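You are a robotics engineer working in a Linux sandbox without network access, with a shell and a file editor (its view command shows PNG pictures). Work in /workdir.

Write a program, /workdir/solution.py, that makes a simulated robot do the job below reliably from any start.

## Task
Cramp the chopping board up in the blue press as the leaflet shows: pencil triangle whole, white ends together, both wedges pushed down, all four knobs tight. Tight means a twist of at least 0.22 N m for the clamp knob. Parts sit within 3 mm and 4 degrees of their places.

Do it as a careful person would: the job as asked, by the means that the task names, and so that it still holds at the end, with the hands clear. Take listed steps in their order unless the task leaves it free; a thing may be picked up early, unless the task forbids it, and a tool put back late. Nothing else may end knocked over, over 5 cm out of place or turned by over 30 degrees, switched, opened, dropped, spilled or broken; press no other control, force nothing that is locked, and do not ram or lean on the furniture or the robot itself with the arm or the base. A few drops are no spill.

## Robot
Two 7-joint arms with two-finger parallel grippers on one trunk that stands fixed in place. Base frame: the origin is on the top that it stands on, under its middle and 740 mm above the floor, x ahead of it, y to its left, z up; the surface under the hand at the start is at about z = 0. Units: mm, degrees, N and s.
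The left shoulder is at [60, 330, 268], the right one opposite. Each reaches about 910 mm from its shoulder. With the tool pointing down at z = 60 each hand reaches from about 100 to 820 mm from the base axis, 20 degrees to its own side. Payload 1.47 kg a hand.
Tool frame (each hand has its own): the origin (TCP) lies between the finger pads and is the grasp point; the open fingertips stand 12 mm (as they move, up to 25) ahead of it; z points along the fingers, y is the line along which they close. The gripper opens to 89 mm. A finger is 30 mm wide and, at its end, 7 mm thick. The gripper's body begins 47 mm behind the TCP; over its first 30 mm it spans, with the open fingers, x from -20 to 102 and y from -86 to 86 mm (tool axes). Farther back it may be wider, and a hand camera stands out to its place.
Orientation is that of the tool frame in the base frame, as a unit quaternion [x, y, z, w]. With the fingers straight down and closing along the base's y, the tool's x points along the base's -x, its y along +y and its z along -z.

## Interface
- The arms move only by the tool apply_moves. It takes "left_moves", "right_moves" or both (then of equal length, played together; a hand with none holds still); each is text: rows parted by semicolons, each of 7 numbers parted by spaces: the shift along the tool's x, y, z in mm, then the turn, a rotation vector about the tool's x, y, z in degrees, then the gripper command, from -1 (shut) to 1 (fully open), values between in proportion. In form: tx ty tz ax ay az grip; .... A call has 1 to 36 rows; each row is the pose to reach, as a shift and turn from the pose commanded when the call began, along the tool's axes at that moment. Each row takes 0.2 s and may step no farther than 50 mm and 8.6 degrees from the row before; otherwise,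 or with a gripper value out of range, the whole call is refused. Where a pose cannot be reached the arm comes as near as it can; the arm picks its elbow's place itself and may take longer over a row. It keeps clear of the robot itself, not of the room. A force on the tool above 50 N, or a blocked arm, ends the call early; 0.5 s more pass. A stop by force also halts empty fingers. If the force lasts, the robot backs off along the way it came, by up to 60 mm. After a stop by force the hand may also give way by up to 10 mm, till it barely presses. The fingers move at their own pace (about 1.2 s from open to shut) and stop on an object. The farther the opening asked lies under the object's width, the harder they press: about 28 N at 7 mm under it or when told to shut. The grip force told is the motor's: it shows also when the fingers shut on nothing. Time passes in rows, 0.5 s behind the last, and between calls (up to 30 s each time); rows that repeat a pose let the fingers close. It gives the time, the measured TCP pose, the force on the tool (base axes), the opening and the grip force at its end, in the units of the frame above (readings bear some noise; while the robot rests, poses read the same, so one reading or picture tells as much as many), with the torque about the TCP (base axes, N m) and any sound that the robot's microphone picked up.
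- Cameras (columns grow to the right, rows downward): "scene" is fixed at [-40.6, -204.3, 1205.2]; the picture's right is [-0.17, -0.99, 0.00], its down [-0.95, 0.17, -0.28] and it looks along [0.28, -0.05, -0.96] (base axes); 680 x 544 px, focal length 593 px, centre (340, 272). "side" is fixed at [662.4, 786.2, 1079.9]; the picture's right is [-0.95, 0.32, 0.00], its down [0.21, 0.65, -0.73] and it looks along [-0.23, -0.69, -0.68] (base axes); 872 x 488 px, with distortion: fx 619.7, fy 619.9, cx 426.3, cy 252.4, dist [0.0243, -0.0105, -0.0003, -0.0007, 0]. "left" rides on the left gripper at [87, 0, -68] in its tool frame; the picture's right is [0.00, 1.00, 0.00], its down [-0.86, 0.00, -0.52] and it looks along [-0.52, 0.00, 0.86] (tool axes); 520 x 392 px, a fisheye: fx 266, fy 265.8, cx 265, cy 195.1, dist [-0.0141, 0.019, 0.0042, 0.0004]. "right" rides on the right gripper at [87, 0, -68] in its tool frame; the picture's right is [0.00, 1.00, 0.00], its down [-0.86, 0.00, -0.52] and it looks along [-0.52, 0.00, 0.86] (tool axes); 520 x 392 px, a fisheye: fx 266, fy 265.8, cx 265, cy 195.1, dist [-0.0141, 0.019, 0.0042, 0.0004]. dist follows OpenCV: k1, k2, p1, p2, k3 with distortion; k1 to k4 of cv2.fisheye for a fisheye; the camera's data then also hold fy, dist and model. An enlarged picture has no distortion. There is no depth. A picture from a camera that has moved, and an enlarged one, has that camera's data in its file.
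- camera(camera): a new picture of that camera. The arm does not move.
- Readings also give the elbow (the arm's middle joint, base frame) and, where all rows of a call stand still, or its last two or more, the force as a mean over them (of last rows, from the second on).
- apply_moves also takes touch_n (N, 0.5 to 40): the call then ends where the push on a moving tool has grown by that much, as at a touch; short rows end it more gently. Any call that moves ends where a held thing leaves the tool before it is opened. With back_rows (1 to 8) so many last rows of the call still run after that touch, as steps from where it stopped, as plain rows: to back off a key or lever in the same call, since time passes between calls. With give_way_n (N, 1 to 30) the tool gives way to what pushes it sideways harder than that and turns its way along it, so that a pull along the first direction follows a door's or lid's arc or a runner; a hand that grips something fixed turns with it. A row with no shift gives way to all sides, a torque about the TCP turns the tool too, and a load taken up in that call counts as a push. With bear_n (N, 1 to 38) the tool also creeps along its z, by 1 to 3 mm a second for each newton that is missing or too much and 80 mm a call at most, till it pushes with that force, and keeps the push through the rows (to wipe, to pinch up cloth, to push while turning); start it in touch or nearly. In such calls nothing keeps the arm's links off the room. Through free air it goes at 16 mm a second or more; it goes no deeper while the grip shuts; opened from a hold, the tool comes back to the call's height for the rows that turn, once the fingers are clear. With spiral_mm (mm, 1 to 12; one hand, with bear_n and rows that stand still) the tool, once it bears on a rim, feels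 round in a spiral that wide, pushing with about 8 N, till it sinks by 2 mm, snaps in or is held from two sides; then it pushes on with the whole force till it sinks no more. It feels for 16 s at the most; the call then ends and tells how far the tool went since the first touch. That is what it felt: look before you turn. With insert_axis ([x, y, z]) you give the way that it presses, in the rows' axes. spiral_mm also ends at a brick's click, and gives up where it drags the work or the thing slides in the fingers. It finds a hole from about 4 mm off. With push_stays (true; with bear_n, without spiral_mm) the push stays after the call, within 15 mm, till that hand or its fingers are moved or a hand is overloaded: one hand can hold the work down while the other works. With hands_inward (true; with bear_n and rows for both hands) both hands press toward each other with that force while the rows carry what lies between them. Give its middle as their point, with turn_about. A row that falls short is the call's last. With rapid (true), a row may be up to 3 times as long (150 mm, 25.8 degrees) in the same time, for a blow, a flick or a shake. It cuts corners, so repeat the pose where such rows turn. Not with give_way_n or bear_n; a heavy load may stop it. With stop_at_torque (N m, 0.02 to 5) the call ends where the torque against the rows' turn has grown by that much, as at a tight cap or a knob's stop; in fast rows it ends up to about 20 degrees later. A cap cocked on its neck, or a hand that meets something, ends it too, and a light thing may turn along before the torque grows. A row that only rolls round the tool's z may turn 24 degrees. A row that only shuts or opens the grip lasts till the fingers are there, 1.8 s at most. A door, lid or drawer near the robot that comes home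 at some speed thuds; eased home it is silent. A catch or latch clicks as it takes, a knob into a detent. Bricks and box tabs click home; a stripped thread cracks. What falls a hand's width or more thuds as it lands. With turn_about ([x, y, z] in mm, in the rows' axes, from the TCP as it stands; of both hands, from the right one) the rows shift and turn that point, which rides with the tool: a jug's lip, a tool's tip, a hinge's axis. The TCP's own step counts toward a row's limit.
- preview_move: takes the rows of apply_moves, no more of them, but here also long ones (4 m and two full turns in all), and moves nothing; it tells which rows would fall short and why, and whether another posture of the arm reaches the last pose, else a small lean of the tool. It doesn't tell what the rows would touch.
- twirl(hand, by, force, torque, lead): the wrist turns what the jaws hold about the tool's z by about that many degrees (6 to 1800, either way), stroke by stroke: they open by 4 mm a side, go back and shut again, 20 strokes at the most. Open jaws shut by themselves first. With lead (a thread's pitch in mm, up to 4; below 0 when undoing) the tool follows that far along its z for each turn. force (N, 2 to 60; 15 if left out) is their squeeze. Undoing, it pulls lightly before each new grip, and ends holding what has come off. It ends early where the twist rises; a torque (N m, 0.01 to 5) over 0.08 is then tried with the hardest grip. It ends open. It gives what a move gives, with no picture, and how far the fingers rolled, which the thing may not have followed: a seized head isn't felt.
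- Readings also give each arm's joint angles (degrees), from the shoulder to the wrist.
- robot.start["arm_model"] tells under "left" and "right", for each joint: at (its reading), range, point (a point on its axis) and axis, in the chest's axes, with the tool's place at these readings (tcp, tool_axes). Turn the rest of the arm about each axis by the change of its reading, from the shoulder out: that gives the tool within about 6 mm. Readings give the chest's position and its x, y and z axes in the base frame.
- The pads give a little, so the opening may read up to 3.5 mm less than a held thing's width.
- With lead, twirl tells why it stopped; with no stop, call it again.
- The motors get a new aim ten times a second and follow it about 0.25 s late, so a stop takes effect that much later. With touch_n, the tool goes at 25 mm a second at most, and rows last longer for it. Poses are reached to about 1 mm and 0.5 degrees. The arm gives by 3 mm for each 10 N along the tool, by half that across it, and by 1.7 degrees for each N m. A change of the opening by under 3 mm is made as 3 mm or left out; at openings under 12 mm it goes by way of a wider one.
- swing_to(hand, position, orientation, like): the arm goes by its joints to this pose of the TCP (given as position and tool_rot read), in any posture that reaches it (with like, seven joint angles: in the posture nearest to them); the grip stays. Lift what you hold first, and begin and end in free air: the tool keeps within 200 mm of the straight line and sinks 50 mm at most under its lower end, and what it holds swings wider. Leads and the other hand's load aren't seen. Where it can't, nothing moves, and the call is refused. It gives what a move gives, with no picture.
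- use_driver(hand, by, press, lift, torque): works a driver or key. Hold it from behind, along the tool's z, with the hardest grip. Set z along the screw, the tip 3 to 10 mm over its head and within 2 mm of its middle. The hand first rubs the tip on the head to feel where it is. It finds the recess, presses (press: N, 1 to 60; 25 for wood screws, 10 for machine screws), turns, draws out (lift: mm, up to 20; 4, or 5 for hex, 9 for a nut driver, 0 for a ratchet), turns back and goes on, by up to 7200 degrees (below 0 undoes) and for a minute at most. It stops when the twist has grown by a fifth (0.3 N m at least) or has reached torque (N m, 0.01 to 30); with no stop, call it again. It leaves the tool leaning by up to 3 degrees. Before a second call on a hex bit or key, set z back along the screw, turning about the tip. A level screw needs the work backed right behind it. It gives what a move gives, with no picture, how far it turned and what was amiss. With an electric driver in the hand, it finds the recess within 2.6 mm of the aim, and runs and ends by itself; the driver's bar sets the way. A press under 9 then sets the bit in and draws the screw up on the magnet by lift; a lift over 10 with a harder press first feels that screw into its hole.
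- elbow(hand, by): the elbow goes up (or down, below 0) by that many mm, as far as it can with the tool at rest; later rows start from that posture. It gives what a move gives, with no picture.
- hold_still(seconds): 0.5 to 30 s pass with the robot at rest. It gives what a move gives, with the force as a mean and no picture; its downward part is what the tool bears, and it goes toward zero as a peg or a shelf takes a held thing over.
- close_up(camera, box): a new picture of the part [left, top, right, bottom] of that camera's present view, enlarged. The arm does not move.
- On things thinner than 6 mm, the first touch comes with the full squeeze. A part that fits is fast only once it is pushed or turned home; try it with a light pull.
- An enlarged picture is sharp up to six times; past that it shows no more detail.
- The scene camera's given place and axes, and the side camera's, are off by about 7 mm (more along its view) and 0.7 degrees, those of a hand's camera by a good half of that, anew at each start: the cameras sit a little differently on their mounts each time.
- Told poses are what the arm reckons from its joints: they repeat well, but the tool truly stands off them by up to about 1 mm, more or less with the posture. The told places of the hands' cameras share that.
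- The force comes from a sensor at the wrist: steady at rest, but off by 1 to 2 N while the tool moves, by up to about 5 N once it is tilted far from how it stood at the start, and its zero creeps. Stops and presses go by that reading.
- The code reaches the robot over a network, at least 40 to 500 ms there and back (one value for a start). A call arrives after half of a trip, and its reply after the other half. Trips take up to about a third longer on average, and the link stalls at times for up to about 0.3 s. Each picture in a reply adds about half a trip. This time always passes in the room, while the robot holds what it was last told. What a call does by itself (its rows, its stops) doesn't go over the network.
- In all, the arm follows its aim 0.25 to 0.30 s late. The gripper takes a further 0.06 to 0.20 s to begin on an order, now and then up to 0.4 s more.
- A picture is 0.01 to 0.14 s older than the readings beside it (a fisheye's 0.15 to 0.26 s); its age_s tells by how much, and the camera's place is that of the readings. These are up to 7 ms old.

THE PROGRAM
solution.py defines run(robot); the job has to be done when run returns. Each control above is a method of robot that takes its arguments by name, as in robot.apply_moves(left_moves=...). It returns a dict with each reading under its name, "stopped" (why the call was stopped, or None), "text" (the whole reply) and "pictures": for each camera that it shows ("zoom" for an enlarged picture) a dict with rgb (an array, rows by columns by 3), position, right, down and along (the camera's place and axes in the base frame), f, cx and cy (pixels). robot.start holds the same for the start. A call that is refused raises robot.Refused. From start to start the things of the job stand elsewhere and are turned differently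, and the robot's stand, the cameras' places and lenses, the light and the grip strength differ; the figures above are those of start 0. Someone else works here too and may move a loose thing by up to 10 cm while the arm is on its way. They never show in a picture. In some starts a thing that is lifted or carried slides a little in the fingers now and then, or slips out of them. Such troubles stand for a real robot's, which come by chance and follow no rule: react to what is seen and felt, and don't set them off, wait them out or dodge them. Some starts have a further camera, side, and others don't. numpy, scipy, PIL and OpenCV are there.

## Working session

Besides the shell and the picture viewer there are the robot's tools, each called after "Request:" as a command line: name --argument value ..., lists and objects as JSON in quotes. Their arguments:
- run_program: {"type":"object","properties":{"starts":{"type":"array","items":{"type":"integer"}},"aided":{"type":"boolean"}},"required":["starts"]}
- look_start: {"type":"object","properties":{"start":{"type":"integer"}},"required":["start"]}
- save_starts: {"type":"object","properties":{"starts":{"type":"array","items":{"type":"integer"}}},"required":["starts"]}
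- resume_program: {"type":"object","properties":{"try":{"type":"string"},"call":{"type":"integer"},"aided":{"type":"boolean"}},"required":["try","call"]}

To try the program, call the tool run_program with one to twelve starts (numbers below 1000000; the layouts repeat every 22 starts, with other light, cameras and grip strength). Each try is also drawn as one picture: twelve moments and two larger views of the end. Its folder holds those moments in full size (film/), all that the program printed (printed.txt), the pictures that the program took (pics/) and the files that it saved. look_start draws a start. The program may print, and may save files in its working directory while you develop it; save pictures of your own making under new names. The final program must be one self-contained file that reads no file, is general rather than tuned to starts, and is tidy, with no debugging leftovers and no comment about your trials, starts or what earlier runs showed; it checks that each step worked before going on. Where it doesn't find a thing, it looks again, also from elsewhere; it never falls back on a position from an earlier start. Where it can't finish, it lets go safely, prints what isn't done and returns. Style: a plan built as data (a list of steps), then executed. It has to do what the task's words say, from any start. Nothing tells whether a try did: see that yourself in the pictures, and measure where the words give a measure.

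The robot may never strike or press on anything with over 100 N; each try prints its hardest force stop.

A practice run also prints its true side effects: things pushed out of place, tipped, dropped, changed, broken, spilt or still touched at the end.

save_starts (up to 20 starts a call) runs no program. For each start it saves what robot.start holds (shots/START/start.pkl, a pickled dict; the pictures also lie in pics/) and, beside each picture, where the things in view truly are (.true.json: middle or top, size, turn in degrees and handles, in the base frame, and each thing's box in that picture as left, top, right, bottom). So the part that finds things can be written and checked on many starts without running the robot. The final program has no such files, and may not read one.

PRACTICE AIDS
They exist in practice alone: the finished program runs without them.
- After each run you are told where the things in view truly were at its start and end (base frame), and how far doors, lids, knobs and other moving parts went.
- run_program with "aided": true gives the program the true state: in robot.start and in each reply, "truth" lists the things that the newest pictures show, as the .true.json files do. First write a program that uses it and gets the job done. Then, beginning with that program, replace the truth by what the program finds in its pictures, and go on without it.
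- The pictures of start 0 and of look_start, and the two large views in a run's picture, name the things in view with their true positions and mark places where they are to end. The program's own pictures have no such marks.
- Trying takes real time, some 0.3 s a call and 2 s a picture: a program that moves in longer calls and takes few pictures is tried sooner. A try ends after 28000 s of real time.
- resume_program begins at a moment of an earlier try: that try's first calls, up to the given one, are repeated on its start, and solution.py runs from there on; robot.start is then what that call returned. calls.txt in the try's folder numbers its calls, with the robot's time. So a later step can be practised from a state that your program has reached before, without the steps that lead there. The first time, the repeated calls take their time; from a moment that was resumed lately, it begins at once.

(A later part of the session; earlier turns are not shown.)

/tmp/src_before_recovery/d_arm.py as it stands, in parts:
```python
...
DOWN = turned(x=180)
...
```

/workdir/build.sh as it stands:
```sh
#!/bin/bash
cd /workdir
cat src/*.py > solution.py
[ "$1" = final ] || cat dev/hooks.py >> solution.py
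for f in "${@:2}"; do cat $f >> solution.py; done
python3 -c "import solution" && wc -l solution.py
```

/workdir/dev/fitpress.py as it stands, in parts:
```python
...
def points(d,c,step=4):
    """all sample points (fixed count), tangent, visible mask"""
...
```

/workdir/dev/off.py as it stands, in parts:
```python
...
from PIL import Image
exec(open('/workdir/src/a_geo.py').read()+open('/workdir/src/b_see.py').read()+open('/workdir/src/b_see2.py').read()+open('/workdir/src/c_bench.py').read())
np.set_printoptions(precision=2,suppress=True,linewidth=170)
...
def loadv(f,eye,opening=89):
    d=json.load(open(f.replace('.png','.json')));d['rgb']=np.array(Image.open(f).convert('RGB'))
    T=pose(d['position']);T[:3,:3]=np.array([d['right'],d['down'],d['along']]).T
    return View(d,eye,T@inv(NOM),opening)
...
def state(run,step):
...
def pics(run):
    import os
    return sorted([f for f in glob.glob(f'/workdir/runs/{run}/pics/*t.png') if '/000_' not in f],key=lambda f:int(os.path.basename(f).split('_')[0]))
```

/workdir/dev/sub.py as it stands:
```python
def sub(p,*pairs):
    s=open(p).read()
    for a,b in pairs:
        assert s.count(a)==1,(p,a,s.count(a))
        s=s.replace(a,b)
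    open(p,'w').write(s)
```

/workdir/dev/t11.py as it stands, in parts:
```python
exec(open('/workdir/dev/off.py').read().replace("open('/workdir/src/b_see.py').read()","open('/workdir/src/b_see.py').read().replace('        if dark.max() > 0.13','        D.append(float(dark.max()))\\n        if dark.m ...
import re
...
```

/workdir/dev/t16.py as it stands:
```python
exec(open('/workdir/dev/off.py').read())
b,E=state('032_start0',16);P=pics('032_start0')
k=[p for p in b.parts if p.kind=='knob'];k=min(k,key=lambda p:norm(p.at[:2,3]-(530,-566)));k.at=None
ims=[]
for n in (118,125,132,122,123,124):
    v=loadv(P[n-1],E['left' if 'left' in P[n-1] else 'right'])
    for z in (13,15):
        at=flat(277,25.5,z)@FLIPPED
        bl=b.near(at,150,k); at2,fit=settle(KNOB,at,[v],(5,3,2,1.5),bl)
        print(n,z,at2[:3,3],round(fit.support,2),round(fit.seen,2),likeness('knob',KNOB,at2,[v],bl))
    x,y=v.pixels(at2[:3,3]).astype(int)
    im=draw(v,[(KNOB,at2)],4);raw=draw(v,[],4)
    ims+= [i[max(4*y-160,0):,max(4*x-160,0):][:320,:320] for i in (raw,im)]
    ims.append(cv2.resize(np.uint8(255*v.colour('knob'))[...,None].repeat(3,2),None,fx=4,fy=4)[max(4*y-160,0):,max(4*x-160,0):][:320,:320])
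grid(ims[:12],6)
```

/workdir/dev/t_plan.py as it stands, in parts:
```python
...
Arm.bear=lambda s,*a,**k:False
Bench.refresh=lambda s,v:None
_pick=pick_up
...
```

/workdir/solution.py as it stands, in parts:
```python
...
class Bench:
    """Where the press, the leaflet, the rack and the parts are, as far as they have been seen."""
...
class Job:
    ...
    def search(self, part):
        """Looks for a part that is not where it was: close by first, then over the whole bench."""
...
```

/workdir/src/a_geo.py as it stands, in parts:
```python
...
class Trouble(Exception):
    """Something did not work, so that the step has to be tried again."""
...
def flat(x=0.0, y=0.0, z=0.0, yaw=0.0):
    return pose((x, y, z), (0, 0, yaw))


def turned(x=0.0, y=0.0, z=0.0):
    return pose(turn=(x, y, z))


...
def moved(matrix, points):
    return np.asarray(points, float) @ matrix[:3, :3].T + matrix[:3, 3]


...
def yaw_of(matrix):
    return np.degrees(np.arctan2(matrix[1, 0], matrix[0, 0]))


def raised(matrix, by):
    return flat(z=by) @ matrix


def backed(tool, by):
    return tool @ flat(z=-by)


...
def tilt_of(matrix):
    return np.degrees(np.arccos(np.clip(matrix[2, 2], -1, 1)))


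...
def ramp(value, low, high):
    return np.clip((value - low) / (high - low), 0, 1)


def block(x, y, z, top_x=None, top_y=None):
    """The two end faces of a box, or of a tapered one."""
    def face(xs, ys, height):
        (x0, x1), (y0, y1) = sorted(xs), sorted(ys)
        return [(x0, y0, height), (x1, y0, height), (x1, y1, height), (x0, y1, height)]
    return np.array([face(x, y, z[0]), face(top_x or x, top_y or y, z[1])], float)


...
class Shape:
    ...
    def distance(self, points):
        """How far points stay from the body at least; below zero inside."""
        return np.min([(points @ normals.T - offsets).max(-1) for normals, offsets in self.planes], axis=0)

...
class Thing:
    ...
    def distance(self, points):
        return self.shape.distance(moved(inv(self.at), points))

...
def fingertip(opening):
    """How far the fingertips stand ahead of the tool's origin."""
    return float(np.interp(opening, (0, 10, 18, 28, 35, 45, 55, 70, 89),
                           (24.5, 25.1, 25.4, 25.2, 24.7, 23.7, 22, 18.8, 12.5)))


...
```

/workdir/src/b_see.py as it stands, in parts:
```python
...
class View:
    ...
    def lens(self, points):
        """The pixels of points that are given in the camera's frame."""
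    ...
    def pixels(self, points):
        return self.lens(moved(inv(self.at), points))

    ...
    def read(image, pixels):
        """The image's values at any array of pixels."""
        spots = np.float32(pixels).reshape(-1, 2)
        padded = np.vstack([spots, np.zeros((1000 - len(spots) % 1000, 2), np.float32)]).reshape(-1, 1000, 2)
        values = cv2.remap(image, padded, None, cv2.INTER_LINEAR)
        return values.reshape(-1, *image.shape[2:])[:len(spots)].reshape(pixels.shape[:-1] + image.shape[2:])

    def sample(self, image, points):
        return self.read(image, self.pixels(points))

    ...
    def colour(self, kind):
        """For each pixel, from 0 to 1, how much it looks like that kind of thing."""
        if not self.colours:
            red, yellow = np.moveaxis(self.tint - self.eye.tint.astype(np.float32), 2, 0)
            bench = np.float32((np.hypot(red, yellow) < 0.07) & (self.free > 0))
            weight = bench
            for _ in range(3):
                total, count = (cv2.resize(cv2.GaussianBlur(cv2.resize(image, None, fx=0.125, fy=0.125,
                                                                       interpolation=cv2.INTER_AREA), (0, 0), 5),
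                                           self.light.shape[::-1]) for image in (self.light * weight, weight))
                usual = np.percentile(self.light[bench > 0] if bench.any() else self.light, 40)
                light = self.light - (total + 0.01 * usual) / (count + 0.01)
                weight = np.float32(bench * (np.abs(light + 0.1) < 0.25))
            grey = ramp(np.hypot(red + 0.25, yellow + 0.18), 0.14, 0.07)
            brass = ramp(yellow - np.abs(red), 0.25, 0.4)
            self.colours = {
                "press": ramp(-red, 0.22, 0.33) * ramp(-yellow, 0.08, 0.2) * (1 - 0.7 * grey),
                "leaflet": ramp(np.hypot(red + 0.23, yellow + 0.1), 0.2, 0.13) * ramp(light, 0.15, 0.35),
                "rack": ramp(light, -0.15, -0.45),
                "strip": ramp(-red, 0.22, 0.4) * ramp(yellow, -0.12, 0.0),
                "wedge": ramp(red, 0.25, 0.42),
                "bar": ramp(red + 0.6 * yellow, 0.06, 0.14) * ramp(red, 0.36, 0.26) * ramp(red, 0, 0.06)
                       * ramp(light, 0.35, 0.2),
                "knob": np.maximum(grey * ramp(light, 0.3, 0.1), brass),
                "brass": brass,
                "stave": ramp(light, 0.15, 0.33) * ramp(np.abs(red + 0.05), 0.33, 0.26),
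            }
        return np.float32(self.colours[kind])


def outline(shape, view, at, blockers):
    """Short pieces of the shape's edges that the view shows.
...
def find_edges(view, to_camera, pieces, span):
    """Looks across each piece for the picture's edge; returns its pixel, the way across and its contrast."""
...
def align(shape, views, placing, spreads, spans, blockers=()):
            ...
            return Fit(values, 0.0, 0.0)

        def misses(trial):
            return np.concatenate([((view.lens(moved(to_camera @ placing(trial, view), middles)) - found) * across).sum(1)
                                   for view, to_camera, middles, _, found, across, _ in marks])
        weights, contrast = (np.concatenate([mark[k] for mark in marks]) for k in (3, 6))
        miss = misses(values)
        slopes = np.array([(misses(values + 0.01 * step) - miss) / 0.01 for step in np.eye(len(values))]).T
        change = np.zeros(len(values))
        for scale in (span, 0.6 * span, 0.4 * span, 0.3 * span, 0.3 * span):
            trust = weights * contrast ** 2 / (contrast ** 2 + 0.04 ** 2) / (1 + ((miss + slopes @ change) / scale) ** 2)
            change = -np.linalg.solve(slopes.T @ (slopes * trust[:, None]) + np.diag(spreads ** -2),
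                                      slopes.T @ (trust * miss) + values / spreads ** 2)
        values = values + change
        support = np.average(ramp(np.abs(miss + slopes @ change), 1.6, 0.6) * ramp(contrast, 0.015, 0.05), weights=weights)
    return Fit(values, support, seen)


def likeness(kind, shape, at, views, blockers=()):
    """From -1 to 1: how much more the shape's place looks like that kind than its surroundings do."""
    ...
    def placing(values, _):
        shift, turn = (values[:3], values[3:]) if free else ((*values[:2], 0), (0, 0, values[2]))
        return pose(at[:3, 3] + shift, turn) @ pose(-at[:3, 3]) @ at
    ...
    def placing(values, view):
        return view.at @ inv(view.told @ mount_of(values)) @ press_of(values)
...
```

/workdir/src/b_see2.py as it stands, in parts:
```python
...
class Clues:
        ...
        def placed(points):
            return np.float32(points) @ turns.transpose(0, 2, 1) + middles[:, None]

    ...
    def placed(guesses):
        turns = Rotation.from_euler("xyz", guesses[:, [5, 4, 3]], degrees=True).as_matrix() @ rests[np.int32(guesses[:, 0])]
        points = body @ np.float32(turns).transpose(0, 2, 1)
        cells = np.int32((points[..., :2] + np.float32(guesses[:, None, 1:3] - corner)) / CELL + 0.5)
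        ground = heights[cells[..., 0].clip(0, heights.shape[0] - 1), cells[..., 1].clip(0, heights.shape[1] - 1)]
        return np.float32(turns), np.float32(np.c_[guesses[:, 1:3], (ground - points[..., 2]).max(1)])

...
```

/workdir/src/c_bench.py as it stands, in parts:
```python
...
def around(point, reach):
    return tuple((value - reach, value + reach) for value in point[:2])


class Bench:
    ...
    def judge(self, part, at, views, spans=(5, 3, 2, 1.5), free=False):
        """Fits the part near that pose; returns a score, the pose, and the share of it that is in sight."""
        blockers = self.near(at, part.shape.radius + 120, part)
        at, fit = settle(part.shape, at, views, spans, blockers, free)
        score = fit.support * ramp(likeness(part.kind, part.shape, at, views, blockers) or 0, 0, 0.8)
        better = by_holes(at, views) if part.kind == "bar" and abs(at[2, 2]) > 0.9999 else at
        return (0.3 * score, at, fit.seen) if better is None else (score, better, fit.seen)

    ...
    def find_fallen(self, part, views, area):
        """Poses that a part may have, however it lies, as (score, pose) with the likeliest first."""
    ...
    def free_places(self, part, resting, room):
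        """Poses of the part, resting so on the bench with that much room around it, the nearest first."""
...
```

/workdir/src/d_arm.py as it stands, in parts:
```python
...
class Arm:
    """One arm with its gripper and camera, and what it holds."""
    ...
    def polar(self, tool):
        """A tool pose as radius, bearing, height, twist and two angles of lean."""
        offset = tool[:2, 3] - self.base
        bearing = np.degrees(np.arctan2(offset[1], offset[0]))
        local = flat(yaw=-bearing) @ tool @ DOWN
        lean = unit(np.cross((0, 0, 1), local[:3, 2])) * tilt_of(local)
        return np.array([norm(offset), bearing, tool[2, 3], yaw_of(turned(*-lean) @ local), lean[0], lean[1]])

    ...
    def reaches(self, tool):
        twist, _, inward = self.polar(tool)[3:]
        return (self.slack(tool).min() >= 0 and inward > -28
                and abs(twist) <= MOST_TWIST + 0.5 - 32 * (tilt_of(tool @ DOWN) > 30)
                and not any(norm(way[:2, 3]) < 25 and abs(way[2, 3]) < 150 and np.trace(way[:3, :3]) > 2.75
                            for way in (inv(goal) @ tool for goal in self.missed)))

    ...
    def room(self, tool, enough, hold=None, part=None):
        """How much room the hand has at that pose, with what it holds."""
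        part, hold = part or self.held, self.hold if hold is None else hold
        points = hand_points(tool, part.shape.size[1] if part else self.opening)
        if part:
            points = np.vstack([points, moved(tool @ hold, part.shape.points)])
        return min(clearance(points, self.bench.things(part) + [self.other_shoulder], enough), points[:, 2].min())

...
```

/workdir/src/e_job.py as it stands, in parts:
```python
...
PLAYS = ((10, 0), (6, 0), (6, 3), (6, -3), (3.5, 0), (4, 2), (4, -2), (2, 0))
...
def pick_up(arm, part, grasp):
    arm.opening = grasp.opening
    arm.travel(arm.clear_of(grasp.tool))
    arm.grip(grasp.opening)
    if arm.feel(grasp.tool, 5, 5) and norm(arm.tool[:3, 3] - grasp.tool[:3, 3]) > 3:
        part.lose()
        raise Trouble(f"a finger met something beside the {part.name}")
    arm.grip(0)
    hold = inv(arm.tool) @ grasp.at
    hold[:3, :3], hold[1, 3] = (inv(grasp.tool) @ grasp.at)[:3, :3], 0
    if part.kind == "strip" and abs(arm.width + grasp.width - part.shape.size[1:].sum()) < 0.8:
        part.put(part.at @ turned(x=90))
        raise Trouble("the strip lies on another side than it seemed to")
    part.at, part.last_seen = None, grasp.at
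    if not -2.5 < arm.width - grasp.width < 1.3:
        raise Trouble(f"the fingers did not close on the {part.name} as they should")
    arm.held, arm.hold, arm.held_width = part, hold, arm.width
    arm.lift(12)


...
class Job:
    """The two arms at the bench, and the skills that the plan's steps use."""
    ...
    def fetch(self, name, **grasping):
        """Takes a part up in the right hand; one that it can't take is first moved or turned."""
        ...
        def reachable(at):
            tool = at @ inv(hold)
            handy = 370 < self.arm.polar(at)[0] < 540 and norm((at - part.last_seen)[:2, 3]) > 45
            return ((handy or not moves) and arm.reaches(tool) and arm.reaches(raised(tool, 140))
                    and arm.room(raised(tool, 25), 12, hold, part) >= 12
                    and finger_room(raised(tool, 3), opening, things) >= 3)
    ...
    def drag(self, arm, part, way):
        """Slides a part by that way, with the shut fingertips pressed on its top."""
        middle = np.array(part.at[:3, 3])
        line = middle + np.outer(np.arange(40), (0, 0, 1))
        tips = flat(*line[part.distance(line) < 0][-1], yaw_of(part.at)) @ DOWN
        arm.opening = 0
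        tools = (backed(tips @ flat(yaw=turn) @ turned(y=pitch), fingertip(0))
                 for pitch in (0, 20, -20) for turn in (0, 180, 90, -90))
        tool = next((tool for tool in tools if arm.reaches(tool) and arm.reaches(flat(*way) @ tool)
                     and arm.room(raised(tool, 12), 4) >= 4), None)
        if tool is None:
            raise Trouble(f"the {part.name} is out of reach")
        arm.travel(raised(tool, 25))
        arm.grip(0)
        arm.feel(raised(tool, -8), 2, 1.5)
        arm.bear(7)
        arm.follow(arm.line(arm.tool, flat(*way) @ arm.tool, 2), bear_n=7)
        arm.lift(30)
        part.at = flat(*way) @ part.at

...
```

```bash
cd /workdir && python3 - <<'E'
exec(open('dev/sub.py').read())
sub('src/b_see.py',('''                "brass": brass,
''',''))
sub('src/c_bench.py',('''        score = fit.support * ramp(likeness(part.kind, part.shape, at, views, blockers) or 0, 0, 0.8)
''','''        may_glare = part.kind == "knob" and at[2, 2] < -0.9
        score = fit.support * ramp(likeness(part.kind, part.shape, at, views, blockers) or 0, -0.8 * may_glare, 0.8)
'''))
sub('src/e_job.py',('''< 1.3:
        raise Trouble(f"the fingers did''','''< 2.2:
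        raise Trouble(f"the fingers did'''),
('''        tips = flat(*line[part.distance(line) < 0][-1], yaw_of(part.at)) @ DOWN
        arm.opening = 0
        tools = (backed(tips @ flat(yaw=turn) @ turned(y=pitch), fingertip(0))
                 for pitch in (0, 20, -20) for turn in (0, 180, 90, -90))
        tool = next((tool for tool in tools if arm.reaches(tool) and arm.reaches(flat(*way) @ tool)
                     and arm.room(raised(tool, 12), 4) >= 4), None)
''','''        top = flat(*line[part.distance(line) < 0][-1], yaw_of(part.at))
        arm.opening = 0
        leans = [turned(y=-20), turned(y=20)] + [flat(yaw=turn) @ turned(x=28) for turn in range(0, 360, 30)]
        tools = (backed(top @ lean @ flat(yaw=turn) @ DOWN, fingertip(0))
                 for lean in [np.eye(4)] + leans for turn in (0, 180, 90, -90))
        tool = next((tool for tool in tools if arm.reaches(tool) and arm.reaches(flat(*way) @ tool)
                     and arm.room(raised(tool, 12), 4) >= 4), None)
'''))
E
cat > dev/t18.py <<'E'
import sys
sys.argv=['x']
exec(open('/workdir/dev/t_plan.py').read().split("if __name__")[0])
def load(run,step):
    job=Job(R);b=job.bench
    for line in open(f'/workdir/runs/{run}/states.txt'):
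        n,calls,text=line.split(' ',2)
        if int(n)==step: d=json.loads(text)
    r=lambda a:None if a is None else np.array(a)
    for t,(at,place,seen,h) in zip([b.press,b.leaflet,b.rack]+b.parts,d['things']): t.at,t.place,t.last_seen=r(at),r(place),r(seen)
    b.border=np.float32(d['border']);return job
if __name__=='__main__':
    job=load('032_start6',18);b=job.bench
    k=min((p for p in b.parts if p.kind=='knob' and p.place is None),key=lambda p:norm(p.at[:2,3]-(574,-559)))
    k.at=flat(674.7,-436.5,16,0)@turned(y=64);job.part=k
    d0=Job.drag
    def drag(s,arm,part,way):
        t0=Arm.travel
        def tr(a,g,*x): print('travel',a.polar(g).round()); t0(a,g,*x)
        Arm.travel=tr; d0(s,arm,part,way); Arm.travel=t0; print('dragged',way)
    Job.drag=drag
    job.fetch('knob');print(log)
E
python3 dev/t18.py
```

```text
Traceback (most recent call last):
  File "/workdir/dev/t18.py", line 14, in <module>
    k=min((p for p in b.parts if p.kind=='knob' and p.place is None),key=lambda p:norm(p.at[:2,3]-(574,-559)))
  File "/workdir/dev/t18.py", line 14, in <lambda>
    k=min((p for p in b.parts if p.kind=='knob' and p.place is None),key=lambda p:norm(p.at[:2,3]-(574,-559)))
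                                                                                       ~~~~^^^^^^
TypeError: 'NoneType' object is not subscriptable
```

```bash
cd /workdir && sed -i 's/and p.place is None),key/and p.place is None and p.at is not None),key/' dev/t18.py && python3 dev/t18.py
```

```text
travel [626. -11.  81.  11.  27.   5.]
dragged [-35.35533906 -35.35533906   0.        ]
['rearrange:knob(675,-436)', 'loosen:knob(675,-436)', 'rearrange:knob(639,-472)', 'rearrange:knob(550,-500)']
```

```bash
cd /workdir
./build.sh final; sed -n 1,164p src/a_geo.py; awk 'length>120' solution.py | wc -l; python3 -m pyflakes solution.py 2>&1 | head
```

```text
1961 solution.py
"""Cramps the chopping board up in the blue press, as the leaflet shows.

Both hand cameras survey the bench and are calibrated on the press. PLAN, at the
end of the file, lists the leaflet's steps; each step fetches its part, looks at
how it lies in the fingers, puts it in place by touch and checks the result.
Units are mm, degrees and N. Poses are 4 x 4 matrices. The press's frame has x
toward its back fence and y toward its side fence, with the origin on the bench.
"""
import itertools
from collections import namedtuple

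import cv2
import numpy as np
from numpy.linalg import inv, norm
from scipy.optimize import linear_sum_assignment
from scipy.spatial.transform import Rotation


class Trouble(Exception):
    """Something did not work, so that the step has to be tried again."""


def attempt(action, *subjects, **details):
    """Runs the action; tells whether it went through."""
    try:
        action(*subjects, **details)
        return True
    except Trouble as trouble:
        print(trouble)
        return False


# ---------------------------------------------------------------- geometry

def pose(shift=(0, 0, 0), turn=(0, 0, 0)):
    matrix = np.eye(4)
    matrix[:3, :3] = cv2.Rodrigues(np.radians(np.array(turn, float)))[0]
    matrix[:3, 3] = shift
    return matrix


def flat(x=0.0, y=0.0, z=0.0, yaw=0.0):
    return pose((x, y, z), (0, 0, yaw))


def turned(x=0.0, y=0.0, z=0.0):
    return pose(turn=(x, y, z))


FLIPPED = DOWN = turned(x=180)


def moved(matrix, points):
    return np.asarray(points, float) @ matrix[:3, :3].T + matrix[:3, 3]


def turn_of(matrix):
    return Rotation.from_matrix(matrix[:3, :3]).as_rotvec(degrees=True)


def yaw_of(matrix):
    return np.degrees(np.arctan2(matrix[1, 0], matrix[0, 0]))


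def raised(matrix, by):
    return flat(z=by) @ matrix


def backed(tool, by):
    return tool @ flat(z=-by)


def between(first, last, share):
    way = inv(first) @ last
    return first @ pose(share * way[:3, 3], share * turn_of(way))


def tilt_of(matrix):
    return np.degrees(np.arccos(np.clip(matrix[2, 2], -1, 1)))


def unit(vectors):
    return vectors / (norm(vectors, axis=-1, keepdims=True) + 1e-12)


def wrapped(angle):
    return (angle + 180) % 360 - 180


def ramp(value, low, high):
    return np.clip((value - low) / (high - low), 0, 1)


def block(x, y, z, top_x=None, top_y=None):
    """The two end faces of a box, or of a tapered one."""
    def face(xs, ys, height):
        (x0, x1), (y0, y1) = sorted(xs), sorted(ys)
        return [(x0, y0, height), (x1, y0, height), (x1, y1, height), (x0, y1, height)]
    return np.array([face(x, y, z[0]), face(top_x or x, top_y or y, z[1])], float)


def centred(length, width, height):
    return block((-length / 2, length / 2), (-width / 2, width / 2), (-height / 2, height / 2))


def post(x, y, radius, z, sides=8):
    """The two end faces of an upright cylinder."""
    angles = np.arange(sides) * 2 * np.pi / sides
    return np.array([[(x + radius * np.cos(a), y + radius * np.sin(a), h) for a in angles] for h in z])


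class Shape:
    """A body made of convex prisms, with its planes, edges and points on its skin."""

    def __init__(self, prisms, spacing=7.0):
        self.prisms = prisms
        self.corners = np.concatenate([prism.reshape(-1, 3) for prism in prisms])
        self.size = np.ptp(self.corners, axis=0)
        self.radius = norm(self.corners, axis=1).max()
        self.planes, edges, skin = [], [], []
        for low, top in prisms:
            n = len(low)
            faces = [np.array([low[i], low[(i + 1) % n], top[(i + 1) % n], top[i]]) for i in range(n)] + [low, top]
            middle = (low.mean(0) + top.mean(0)) / 2
            normals = unit(np.array([np.cross(f[2] - f[0], f[3] - f[1]) for f in faces]))
            normals *= np.sign([normal @ (f.mean(0) - middle) for normal, f in zip(normals, faces)])[:, None]
            self.planes.append((normals, np.array([normal @ f[0] for normal, f in zip(normals, faces)])))
            for i in range(n):
                edges += [(low[i], low[(i + 1) % n], normals[i], normals[n]),
                          (top[i], top[(i + 1) % n], normals[i], normals[n + 1]),
                          (low[i], top[i], normals[i], normals[i - 1])]
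            for face, normal in zip(faces, normals):
                quads = [face] if len(face) == 4 else [
                    (face[i], face[(i + 1) % n], face.mean(0), face.mean(0)) for i in range(n)]
                for a, b, c, d in quads:
                    s, t = (np.linspace(0, 1, int(norm(side) / spacing) + 2) for side in (b - a, d - a))
                    s, t = (grid.reshape(-1, 1) for grid in np.meshgrid(s, t))
                    points = (1 - t) * (a + s * (b - a)) + t * (d + s * (c - d))
                    skin.append(np.hstack([points, np.tile(normal, (len(points), 1))]))
        self.edges = np.array(edges)
        self.skin, self.skin_normals = np.hsplit(np.concatenate(skin), 2)
        self.points = np.unique(self.skin.round(2), axis=0)
        first, last, normal_a, normal_b = self.edges.transpose(1, 0, 2)
        lengths = norm(last - first, axis=1)
        counts = np.int32(np.ceil(lengths / max(self.radius / 5, 10)))
        edge = np.repeat(np.arange(len(counts)), counts)
        share = np.concatenate([(np.arange(count) + 0.5) / count for count in counts])[:, None]
        self.edge_spots = (first[edge] + share * (last - first)[edge], unit(last - first)[edge],
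                           normal_a[edge], normal_b[edge], np.float32(lengths / counts)[edge])

    def distance(self, points):
        """How far points stay from the body at least; below zero inside."""
        return np.min([(points @ normals.T - offsets).max(-1) for normals, offsets in self.planes], axis=0)

    def hides(self, points, eye):
        hidden = np.zeros(len(points), bool)
        for normals, offsets in self.planes:
            rate = (eye - points) @ normals.T
            share = (offsets - 0.3 - points @ normals.T) / np.where(np.abs(rate) < 1e-9, 1e-9, rate)
            enters = np.where(rate <= -1e-9, share, 0).max(1).clip(0)
            hidden |= enters < np.where(rate > -1e-9, share, 1).min(1).clip(None, 1)
        return hidden


26
python3.13: No module named pyflakes
```

```bash
cd /workdir && cat > dev/unused.py <<'E'
import ast,re,collections
s=open('/workdir/solution.py').read();t=ast.parse(s)
names=set()
for n in ast.walk(t):
    if isinstance(n,(ast.FunctionDef,ast.ClassDef)):
        names.add(n.name)
        if isinstance(n,ast.FunctionDef):
            body=ast.unparse(ast.Module(n.body,[]))
            for a in n.args.args:
                if a.arg not in('self','_') and not re.search(r'\b'+a.arg+r'\b',body): print('unused arg',n.name,a.arg)
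            for m in ast.walk(n):
                if isinstance(m,ast.Name) and isinstance(m.ctx,ast.Store) and m.id!='_' and len(re.findall(r'\b'+m.id+r'\b',body))<2: print('unused local',n.name,m.id)
    if isinstance(n,ast.Name) and isinstance(n.ctx,ast.Store) and n.id.isupper(): names.add(n.id)
    if isinstance(n,ast.Attribute) and isinstance(n.ctx,ast.Store): names.add(n.attr)
    if isinstance(n,ast.alias): names.add(n.asname or n.name)
for n in sorted(names):
    if len(re.findall(r'\b'+n+r'\b',s))<2: print('unused',n)
E
python3 dev/unused.py; grep -nE '.{121,}' src/*.py | cut -c1-170
```

```text
unused linear_sum_assignment
src/a_geo.py:265:        close = points[((points > np.minimum(near, corners.min(0))) & (points < np.maximum(far, corners.max(0)))).all(1)]
src/b_see.py:84:                cv2.fillConvexPoly(mask, cv2.convexHull(np.int32(self.pixels(moved(at, piece.reshape(-1, 3))) + 0.5)), 1)
src/b_see.py:186:                marks.append((view, inv(view.at), pieces[0], pieces[2], *find_edges(view, inv(view.at) @ at, pieces, span)))
src/b_see.py:191:            return np.concatenate([((view.lens(moved(to_camera @ placing(trial, view), middles)) - found) * across).sum(1)
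src/b_see.py:198:            trust = weights * contrast ** 2 / (contrast ** 2 + 0.04 ** 2) / (1 + ((miss + slopes @ change) / scale) ** 2)
src/b_see.py:202:        support = np.average(ramp(np.abs(miss + slopes @ change), 1.6, 0.6) * ramp(contrast, 0.015, 0.05), weights=weights)
src/b_see.py:258:            inside = np.prod([ramp(v - low, -2, 2) * ramp(high - v, -2, 2) for v, (low, high) in ((x, xs), (y, ys))], axis=0)
src/b_see.py:302:        dark = (cv2.GaussianBlur(light, (0, 0), 24) - cv2.GaussianBlur(light, (0, 0), 10)) * (abs(x) < 25) * (abs(y) < 7)
src/b_see.py:319:    ends = [moved(at, [(side * along, across, 10) for along in (102, 104, 106) for across in (-8, 0, 8)]) for side in (-1, 1)]
src/b_see.py:329:                whiteness[k] += weight * np.array([-view.sample(view.tint, end).sum(-1).mean() + view.eye.tint.sum(), 1])
src/b_see2.py:29:            middles, directions, *_ = outline(thing.shape, view, thing.at, [other for other in things if other is not thing])
src/b_see2.py:56:        weights = lengths * ((facing_a != facing_b) + 0.4 * (facing_a & facing_b & ((normal_a * normal_b).sum(1) < 0.6)))
src/b_see2.py:80:        turns = Rotation.from_euler("xyz", guesses[:, [5, 4, 3]], degrees=True).as_matrix() @ rests[np.int32(guesses[:, 0])]
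src/b_see2.py:98:    odds = ((sights * [clue.view.sample(clue.colour, ground) for clue in clues]).sum(0) / (sights.sum(0) + 0.3)) ** 4 + 1e-4
src/b_see2.py:100:    guesses = np.c_[chance.integers(len(rests), size=count), ground[chance.choice(len(odds), count, p=odds / odds.sum()), :2],
src/b_see2.py:101:                    chance.uniform(0, 360, count), chance.normal(0, lean, (count, 2)) * (chance.random((count, 2)) < 0.4)]
src/b_see2.py:107:        steps[:, 1:3] = Rotation.from_euler("z", young[:, 3:4], degrees=True).apply(np.c_[steps[:, 1:3], steps[:, 0]])[:, :2]
src/b_see2.py:114:    return [(np.block([[turn, middle[:, None]], [np.eye(4)[3:]]]), guess[4:].any()) for guess, turn, middle in zip(best, *placed(best))]
src/c_bench.py:80:        """Tells whether the part is there; a stave that seems to lie face up has to show its marks, either way round."""
src/c_bench.py:95:                     2 + sum(part.kind == first.kind for part in self.parts), (max(0.6 * length, 33), max(0.8 * width, 20)))
src/c_bench.py:148:                for slide in (-30, -15, 15, 30) if seen > 0.75 and score < 0.88 and part.kind in ("stave", "strip") else ():
src/c_bench.py:163:        corners = [moved(thing.at, thing.shape.corners)[:, :2] for thing in self.parts + [self.press] if thing.at is not None]
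src/e_job.py:28:    trials = [(min(play - abs(shift), 6) - option[0], play, shift, option) for option in options for play, shift in PLAYS]
src/e_job.py:251:            self.part = min((part for part in self.bench.parts if part.name == name and part.place is None), key=trouble)
src/e_job.py:287:        places = ((at, room) for room in (60, 36, 12) for at in self.bench.free_places(part, resting, room) if reachable(at))
src/e_job.py:465:        for part in sorted((part for part in self.bench.parts if part.place is not None), key=lambda part: part.place[1, 3]):
```

```bash
cd /workdir && cp -r src /tmp/src_before_tidy && python3 - <<'E'
exec(open('dev/sub.py').read())
sub('src/a_geo.py',('from scipy.optimize import linear_sum_assignment\n',''),
('''        close = points[((points > np.minimum(near, corners.min(0))) & (points < np.maximum(far, corners.max(0)))).all(1)]
''','''        near, far = np.minimum(near, corners.min(0)), np.maximum(far, corners.max(0))
        close = points[((points > near) & (points < far)).all(1)]
'''))
sub('src/b_see.py',
('''                cv2.fillConvexPoly(mask, cv2.convexHull(np.int32(self.pixels(moved(at, piece.reshape(-1, 3))) + 0.5)), 1)
''','''                pixels = np.int32(self.pixels(moved(at, piece.reshape(-1, 3))) + 0.5)
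                cv2.fillConvexPoly(mask, cv2.convexHull(pixels), 1)
'''),
('''                marks.append((view, inv(view.at), pieces[0], pieces[2], *find_edges(view, inv(view.at) @ at, pieces, span)))
''','''                edges = find_edges(view, inv(view.at) @ at, pieces, span)
                marks.append((view, inv(view.at), pieces[0], pieces[2], *edges))
'''),
('''            return np.concatenate([((view.lens(moved(to_camera @ placing(trial, view), middles)) - found) * across).sum(1)
                                   for view, to_camera, middles, _, found, across, _ in marks])
''','''            return np.concatenate([(view.lens(moved(to_camera @ placing(trial, view), middles)) - found) * across
                                   for view, to_camera, middles, _, found, across, _ in marks]).sum(1)
'''),
('''        change = np.zeros(len(values))
''','''        change, clear = np.zeros(len(values)), weights * contrast ** 2 / (contrast ** 2 + 0.04 ** 2)
'''),
('''trust = weights * contrast ** 2 / (contrast ** 2 + 0.04 ** 2) / (1''','''trust = clear / (1'''),
('''        support = np.average(ramp(np.abs(miss + slopes @ change), 1.6, 0.6) * ramp(contrast, 0.015, 0.05), weights=weights)
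''','''        agreeing = ramp(np.abs(miss + slopes @ change), 1.6, 0.6) * ramp(contrast, 0.015, 0.05)
        support = np.average(agreeing, weights=weights)
'''),
('''            inside = np.prod([ramp(v - low, -2, 2) * ramp(high - v, -2, 2) for v, (low, high) in ((x, xs), (y, ys))], axis=0)
''','''            inside = np.prod([ramp(v - low, -2, 2) * ramp(high - v, -2, 2)
                              for v, (low, high) in ((x, xs), (y, ys))], axis=0)
'''),
('''        dark = (cv2.GaussianBlur(light, (0, 0), 24) - cv2.GaussianBlur(light, (0, 0), 10)) * (abs(x) < 25) * (abs(y) < 7)
''','''        dark = cv2.GaussianBlur(light, (0, 0), 24) - cv2.GaussianBlur(light, (0, 0), 10)
        dark *= (abs(x) < 25) & (abs(y) < 7)
'''),
('''    ends = [moved(at, [(side * along, across, 10) for along in (102, 104, 106) for across in (-8, 0, 8)]) for side in (-1, 1)]
''','''    ends = [moved(at, [(side * along, across, 10) for along in (102, 104, 106) for across in (-8, 0, 8)])
            for side in (-1, 1)]
'''),
('''                whiteness[k] += weight * np.array([-view.sample(view.tint, end).sum(-1).mean() + view.eye.tint.sum(), 1])
''','''                whiteness[k] += weight * np.array([(view.eye.tint - view.sample(view.tint, end)).sum(-1).mean(), 1])
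'''))
sub('src/b_see2.py',
('''            middles, directions, *_ = outline(thing.shape, view, thing.at, [other for other in things if other is not thing])
''','''            others = [other for other in things if other is not thing]
            middles, directions, *_ = outline(thing.shape, view, thing.at, others)
'''),
('''        weights = lengths * ((facing_a != facing_b) + 0.4 * (facing_a & facing_b & ((normal_a * normal_b).sum(1) < 0.6)))
''','''        crease = facing_a & facing_b & ((normal_a * normal_b).sum(1) < 0.6)
        weights = lengths * ((facing_a != facing_b) + 0.4 * crease)
'''),
('''        turns = Rotation.from_euler("xyz", guesses[:, [5, 4, 3]], degrees=True).as_matrix() @ rests[np.int32(guesses[:, 0])]
''','''        turns = Rotation.from_euler("xyz", guesses[:, [5, 4, 3]], degrees=True).as_matrix()
        turns = turns @ rests[np.int32(guesses[:, 0])]
'''),
('''    odds = ((sights * [clue.view.sample(clue.colour, ground) for clue in clues]).sum(0) / (sights.sum(0) + 0.3)) ** 4 + 1e-4
''','''    colours = sights * [clue.view.sample(clue.colour, ground) for clue in clues]
    odds = (colours.sum(0) / (sights.sum(0) + 0.3)) ** 4 + 1e-4
'''),
('''    guesses = np.c_[chance.integers(len(rests), size=count), ground[chance.choice(len(odds), count, p=odds / odds.sum()), :2],
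                    chance.uniform(0, 360, count), chance.normal(0, lean, (count, 2)) * (chance.random((count, 2)) < 0.4)]
''','''    guesses = np.c_[chance.integers(len(rests), size=count),
                    ground[chance.choice(len(odds), count, p=odds / odds.sum()), :2],
                    chance.uniform(0, 360, count),
                    chance.normal(0, lean, (count, 2)) * (chance.random((count, 2)) < 0.4)]
'''),
('''        steps[:, 1:3] = Rotation.from_euler("z", young[:, 3:4], degrees=True).apply(np.c_[steps[:, 1:3], steps[:, 0]])[:, :2]
''','''        headings = Rotation.from_euler("z", young[:, 3:4], degrees=True)
        steps[:, 1:3] = headings.apply(steps[:, [1, 2, 0]])[:, :2]
'''),
('''    return [(np.block([[turn, middle[:, None]], [np.eye(4)[3:]]]), guess[4:].any()) for guess, turn, middle in zip(best, *placed(best))]
''','''    return [(np.block([[turn, middle[:, None]], [np.eye(4)[3:]]]), guess[4:].any())
            for guess, turn, middle in zip(best, *placed(best))]
'''))
sub('src/c_bench.py',
('''a stave that seems to lie face up has to show its marks, either way round."""''','''a stave that seems to lie face up has to show its marks."""'''),
('''                     2 + sum(part.kind == first.kind for part in self.parts), (max(0.6 * length, 33), max(0.8 * width, 20)))
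''','''                     2 + sum(part.kind == first.kind for part in self.parts),
                     (max(0.6 * length, 33), max(0.8 * width, 20)))
'''),
('''                for slide in (-30, -15, 15, 30) if seen > 0.75 and score < 0.88 and part.kind in ("stave", "strip") else ():
''','''                in_doubt = seen > 0.75 and score < 0.88 and part.kind in ("stave", "strip")
                for slide in (-30, -15, 15, 30) if in_doubt else ():
'''),
('''        corners = [moved(thing.at, thing.shape.corners)[:, :2] for thing in self.parts + [self.press] if thing.at is not None]
''','''        corners = [moved(thing.at, thing.shape.corners)[:, :2]
                   for thing in self.parts + [self.press] if thing.at is not None]
'''))
sub('src/e_job.py',
('''    trials = [(min(play - abs(shift), 6) - option[0], play, shift, option) for option in options for play, shift in PLAYS]
''','''    trials = [(min(play - abs(shift), 6) - option[0], play, shift, option)
              for option in options for play, shift in PLAYS]
'''),
('''            self.part = min((part for part in self.bench.parts if part.name == name and part.place is None), key=trouble)
''','''            loose = [part for part in self.bench.parts if part.name == name and part.place is None]
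            self.part = min(loose, key=trouble)
'''),
('''        places = ((at, room) for room in (60, 36, 12) for at in self.bench.free_places(part, resting, room) if reachable(at))
''','''        places = ((at, room) for room in (60, 36, 12)
                  for at in self.bench.free_places(part, resting, room) if reachable(at))
'''),
('''        for part in sorted((part for part in self.bench.parts if part.place is not None), key=lambda part: part.place[1, 3]):
''','''        laid = [part for part in self.bench.parts if part.place is not None]
        for part in sorted(laid, key=lambda part: part.place[1, 3]):
'''))
E
./build.sh final; grep -nE '.{121,}' src/*.py | cut -c1-170; python3 dev/t14.py | head -8; python3 dev/t16.py | head -3; time python3 dev/t_plan.py 0 "[1,4,13]" 0
```

```text
1982 solution.py
loc 186 [0.96 1.02 1.04]
   ('032_start6', 54, 4) [-0.24  0.07  0.25]
   ('032_start9', 32, 3) [-0.16  0.22  0.28]
   ('032_start9', 34, 3) [0.24 1.05 1.05]
   ('032_start6', 56, 4) [0.24 1.02 1.02]
   ('026_start24', 28, 4) [0.9  0.16 0.23]
   ('026_start11', 43, 6) [0.93 0.25 0.33]
   ('031_start33', 41, 6) [0.94 0.26 0.3 ]
118 13 [277.73  25.24  13.  ] 0.85 1.0 0.1936957196606815
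118 15 [277.69  25.32  15.  ] 0.95 1.0 0.19275062017279065
125 13 [276.49  24.01  13.  ] 0.86 1.0 0.14323607887910803Traceback (most recent call last):
  File "/workdir/dev/t_plan.py", line 70, in <module>
    for s in eval(sys.argv[2]): trial(s,s+int(sys.argv[3]),reach)
                                ~~~~~^^^^^^^^^^^^^^^^^^^^^^^^^^^^
  File "/workdir/dev/t_plan.py", line 64, in trial
    act(); break
    ~~~^^
  File "/workdir/dev/t_plan.py", line 56, in act
    job.fetch(name,**g); arm=job.arm
    ~~~~~~~~~^^^^^^^^^^
  File "<string>", line 1503, in fetch
  File "<string>", line 1477, in locate
  File "<string>", line 841, in confirm
  File "<string>", line 833, in recognise
  File "<string>", line 597, in pencil_match
  File "<string>", line 597, in <genexpr>
AttributeError: 'NoneType' object has no attribute 'at'

real	0m0.473s
user	0m0.659s
sys	0m0.020s
```

```bash
cd /workdir && sed -i 's/^Bench.refresh=lambda s,v:None/Bench.refresh=lambda s,v:None; Bench.confirm=lambda s,p,v:p.at is not None/' dev/t_plan.py && (python3 dev/t_plan.py 0 "[1,4,13,7,8,11,12,15,16]" 0 | cut -c1-250 &  python3 - <<'E'
exec(open('/workdir/dev/off.py').read())
b,E=state('032_start0',16);P=pics('032_start0')
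k=[p for p in b.parts if p.kind=='knob'];k=min(k,key=lambda p:norm(p.at[:2,3]-(530,-566)));k.at=None
for ns,r in (((119,120,121),190),((119,120,121,122,123,124),50)):
    f=b.find_fallen(k,[loadv(P[n-1],E['right']) for n in ns],around((277,25),r))
    print([(round(s,2),at[:3,3].round(1),round(tilt_of(at))) for s,at in f[:3]])
b,E=state('032_start17',16);P=pics('032_start17')
E
wait)
```

```text
[(np.float64(0.66), array([277.8,  24. ,  16. ]), 177), (np.float64(0.66), array([277.8,  24.2,  16. ]), 177), (np.float64(0.65), array([277.5,  24.2,  16.6]), 178)]
[(np.float64(0.65), array([277.5,  24.3,  15.9]), 178), (np.float64(0.65), array([277.6,  24.4,  16. ]), 178), (np.float64(0.65), array([277.4,  24.3,  16.1]), 178)]
1 1 ['rearrange:knob(666,-21)']
4 4 []
13 13 []
7 7 []
8 8 ['rearrange:strip(411,-219)', 'loosen:strip(411,-219)']
11 11 []
12 12 ['rearrange:wedge(500,290)', 'rearrange:knob(676,-509)']
15 15 []
16 16 ['rearrange:wedge(612,35)', 'rearrange:bar(543,296)', 'rearrange:knob(590,161)']
```

```bash
cd /workdir && ./build.sh dev
```

```text
2089 solution.py
```

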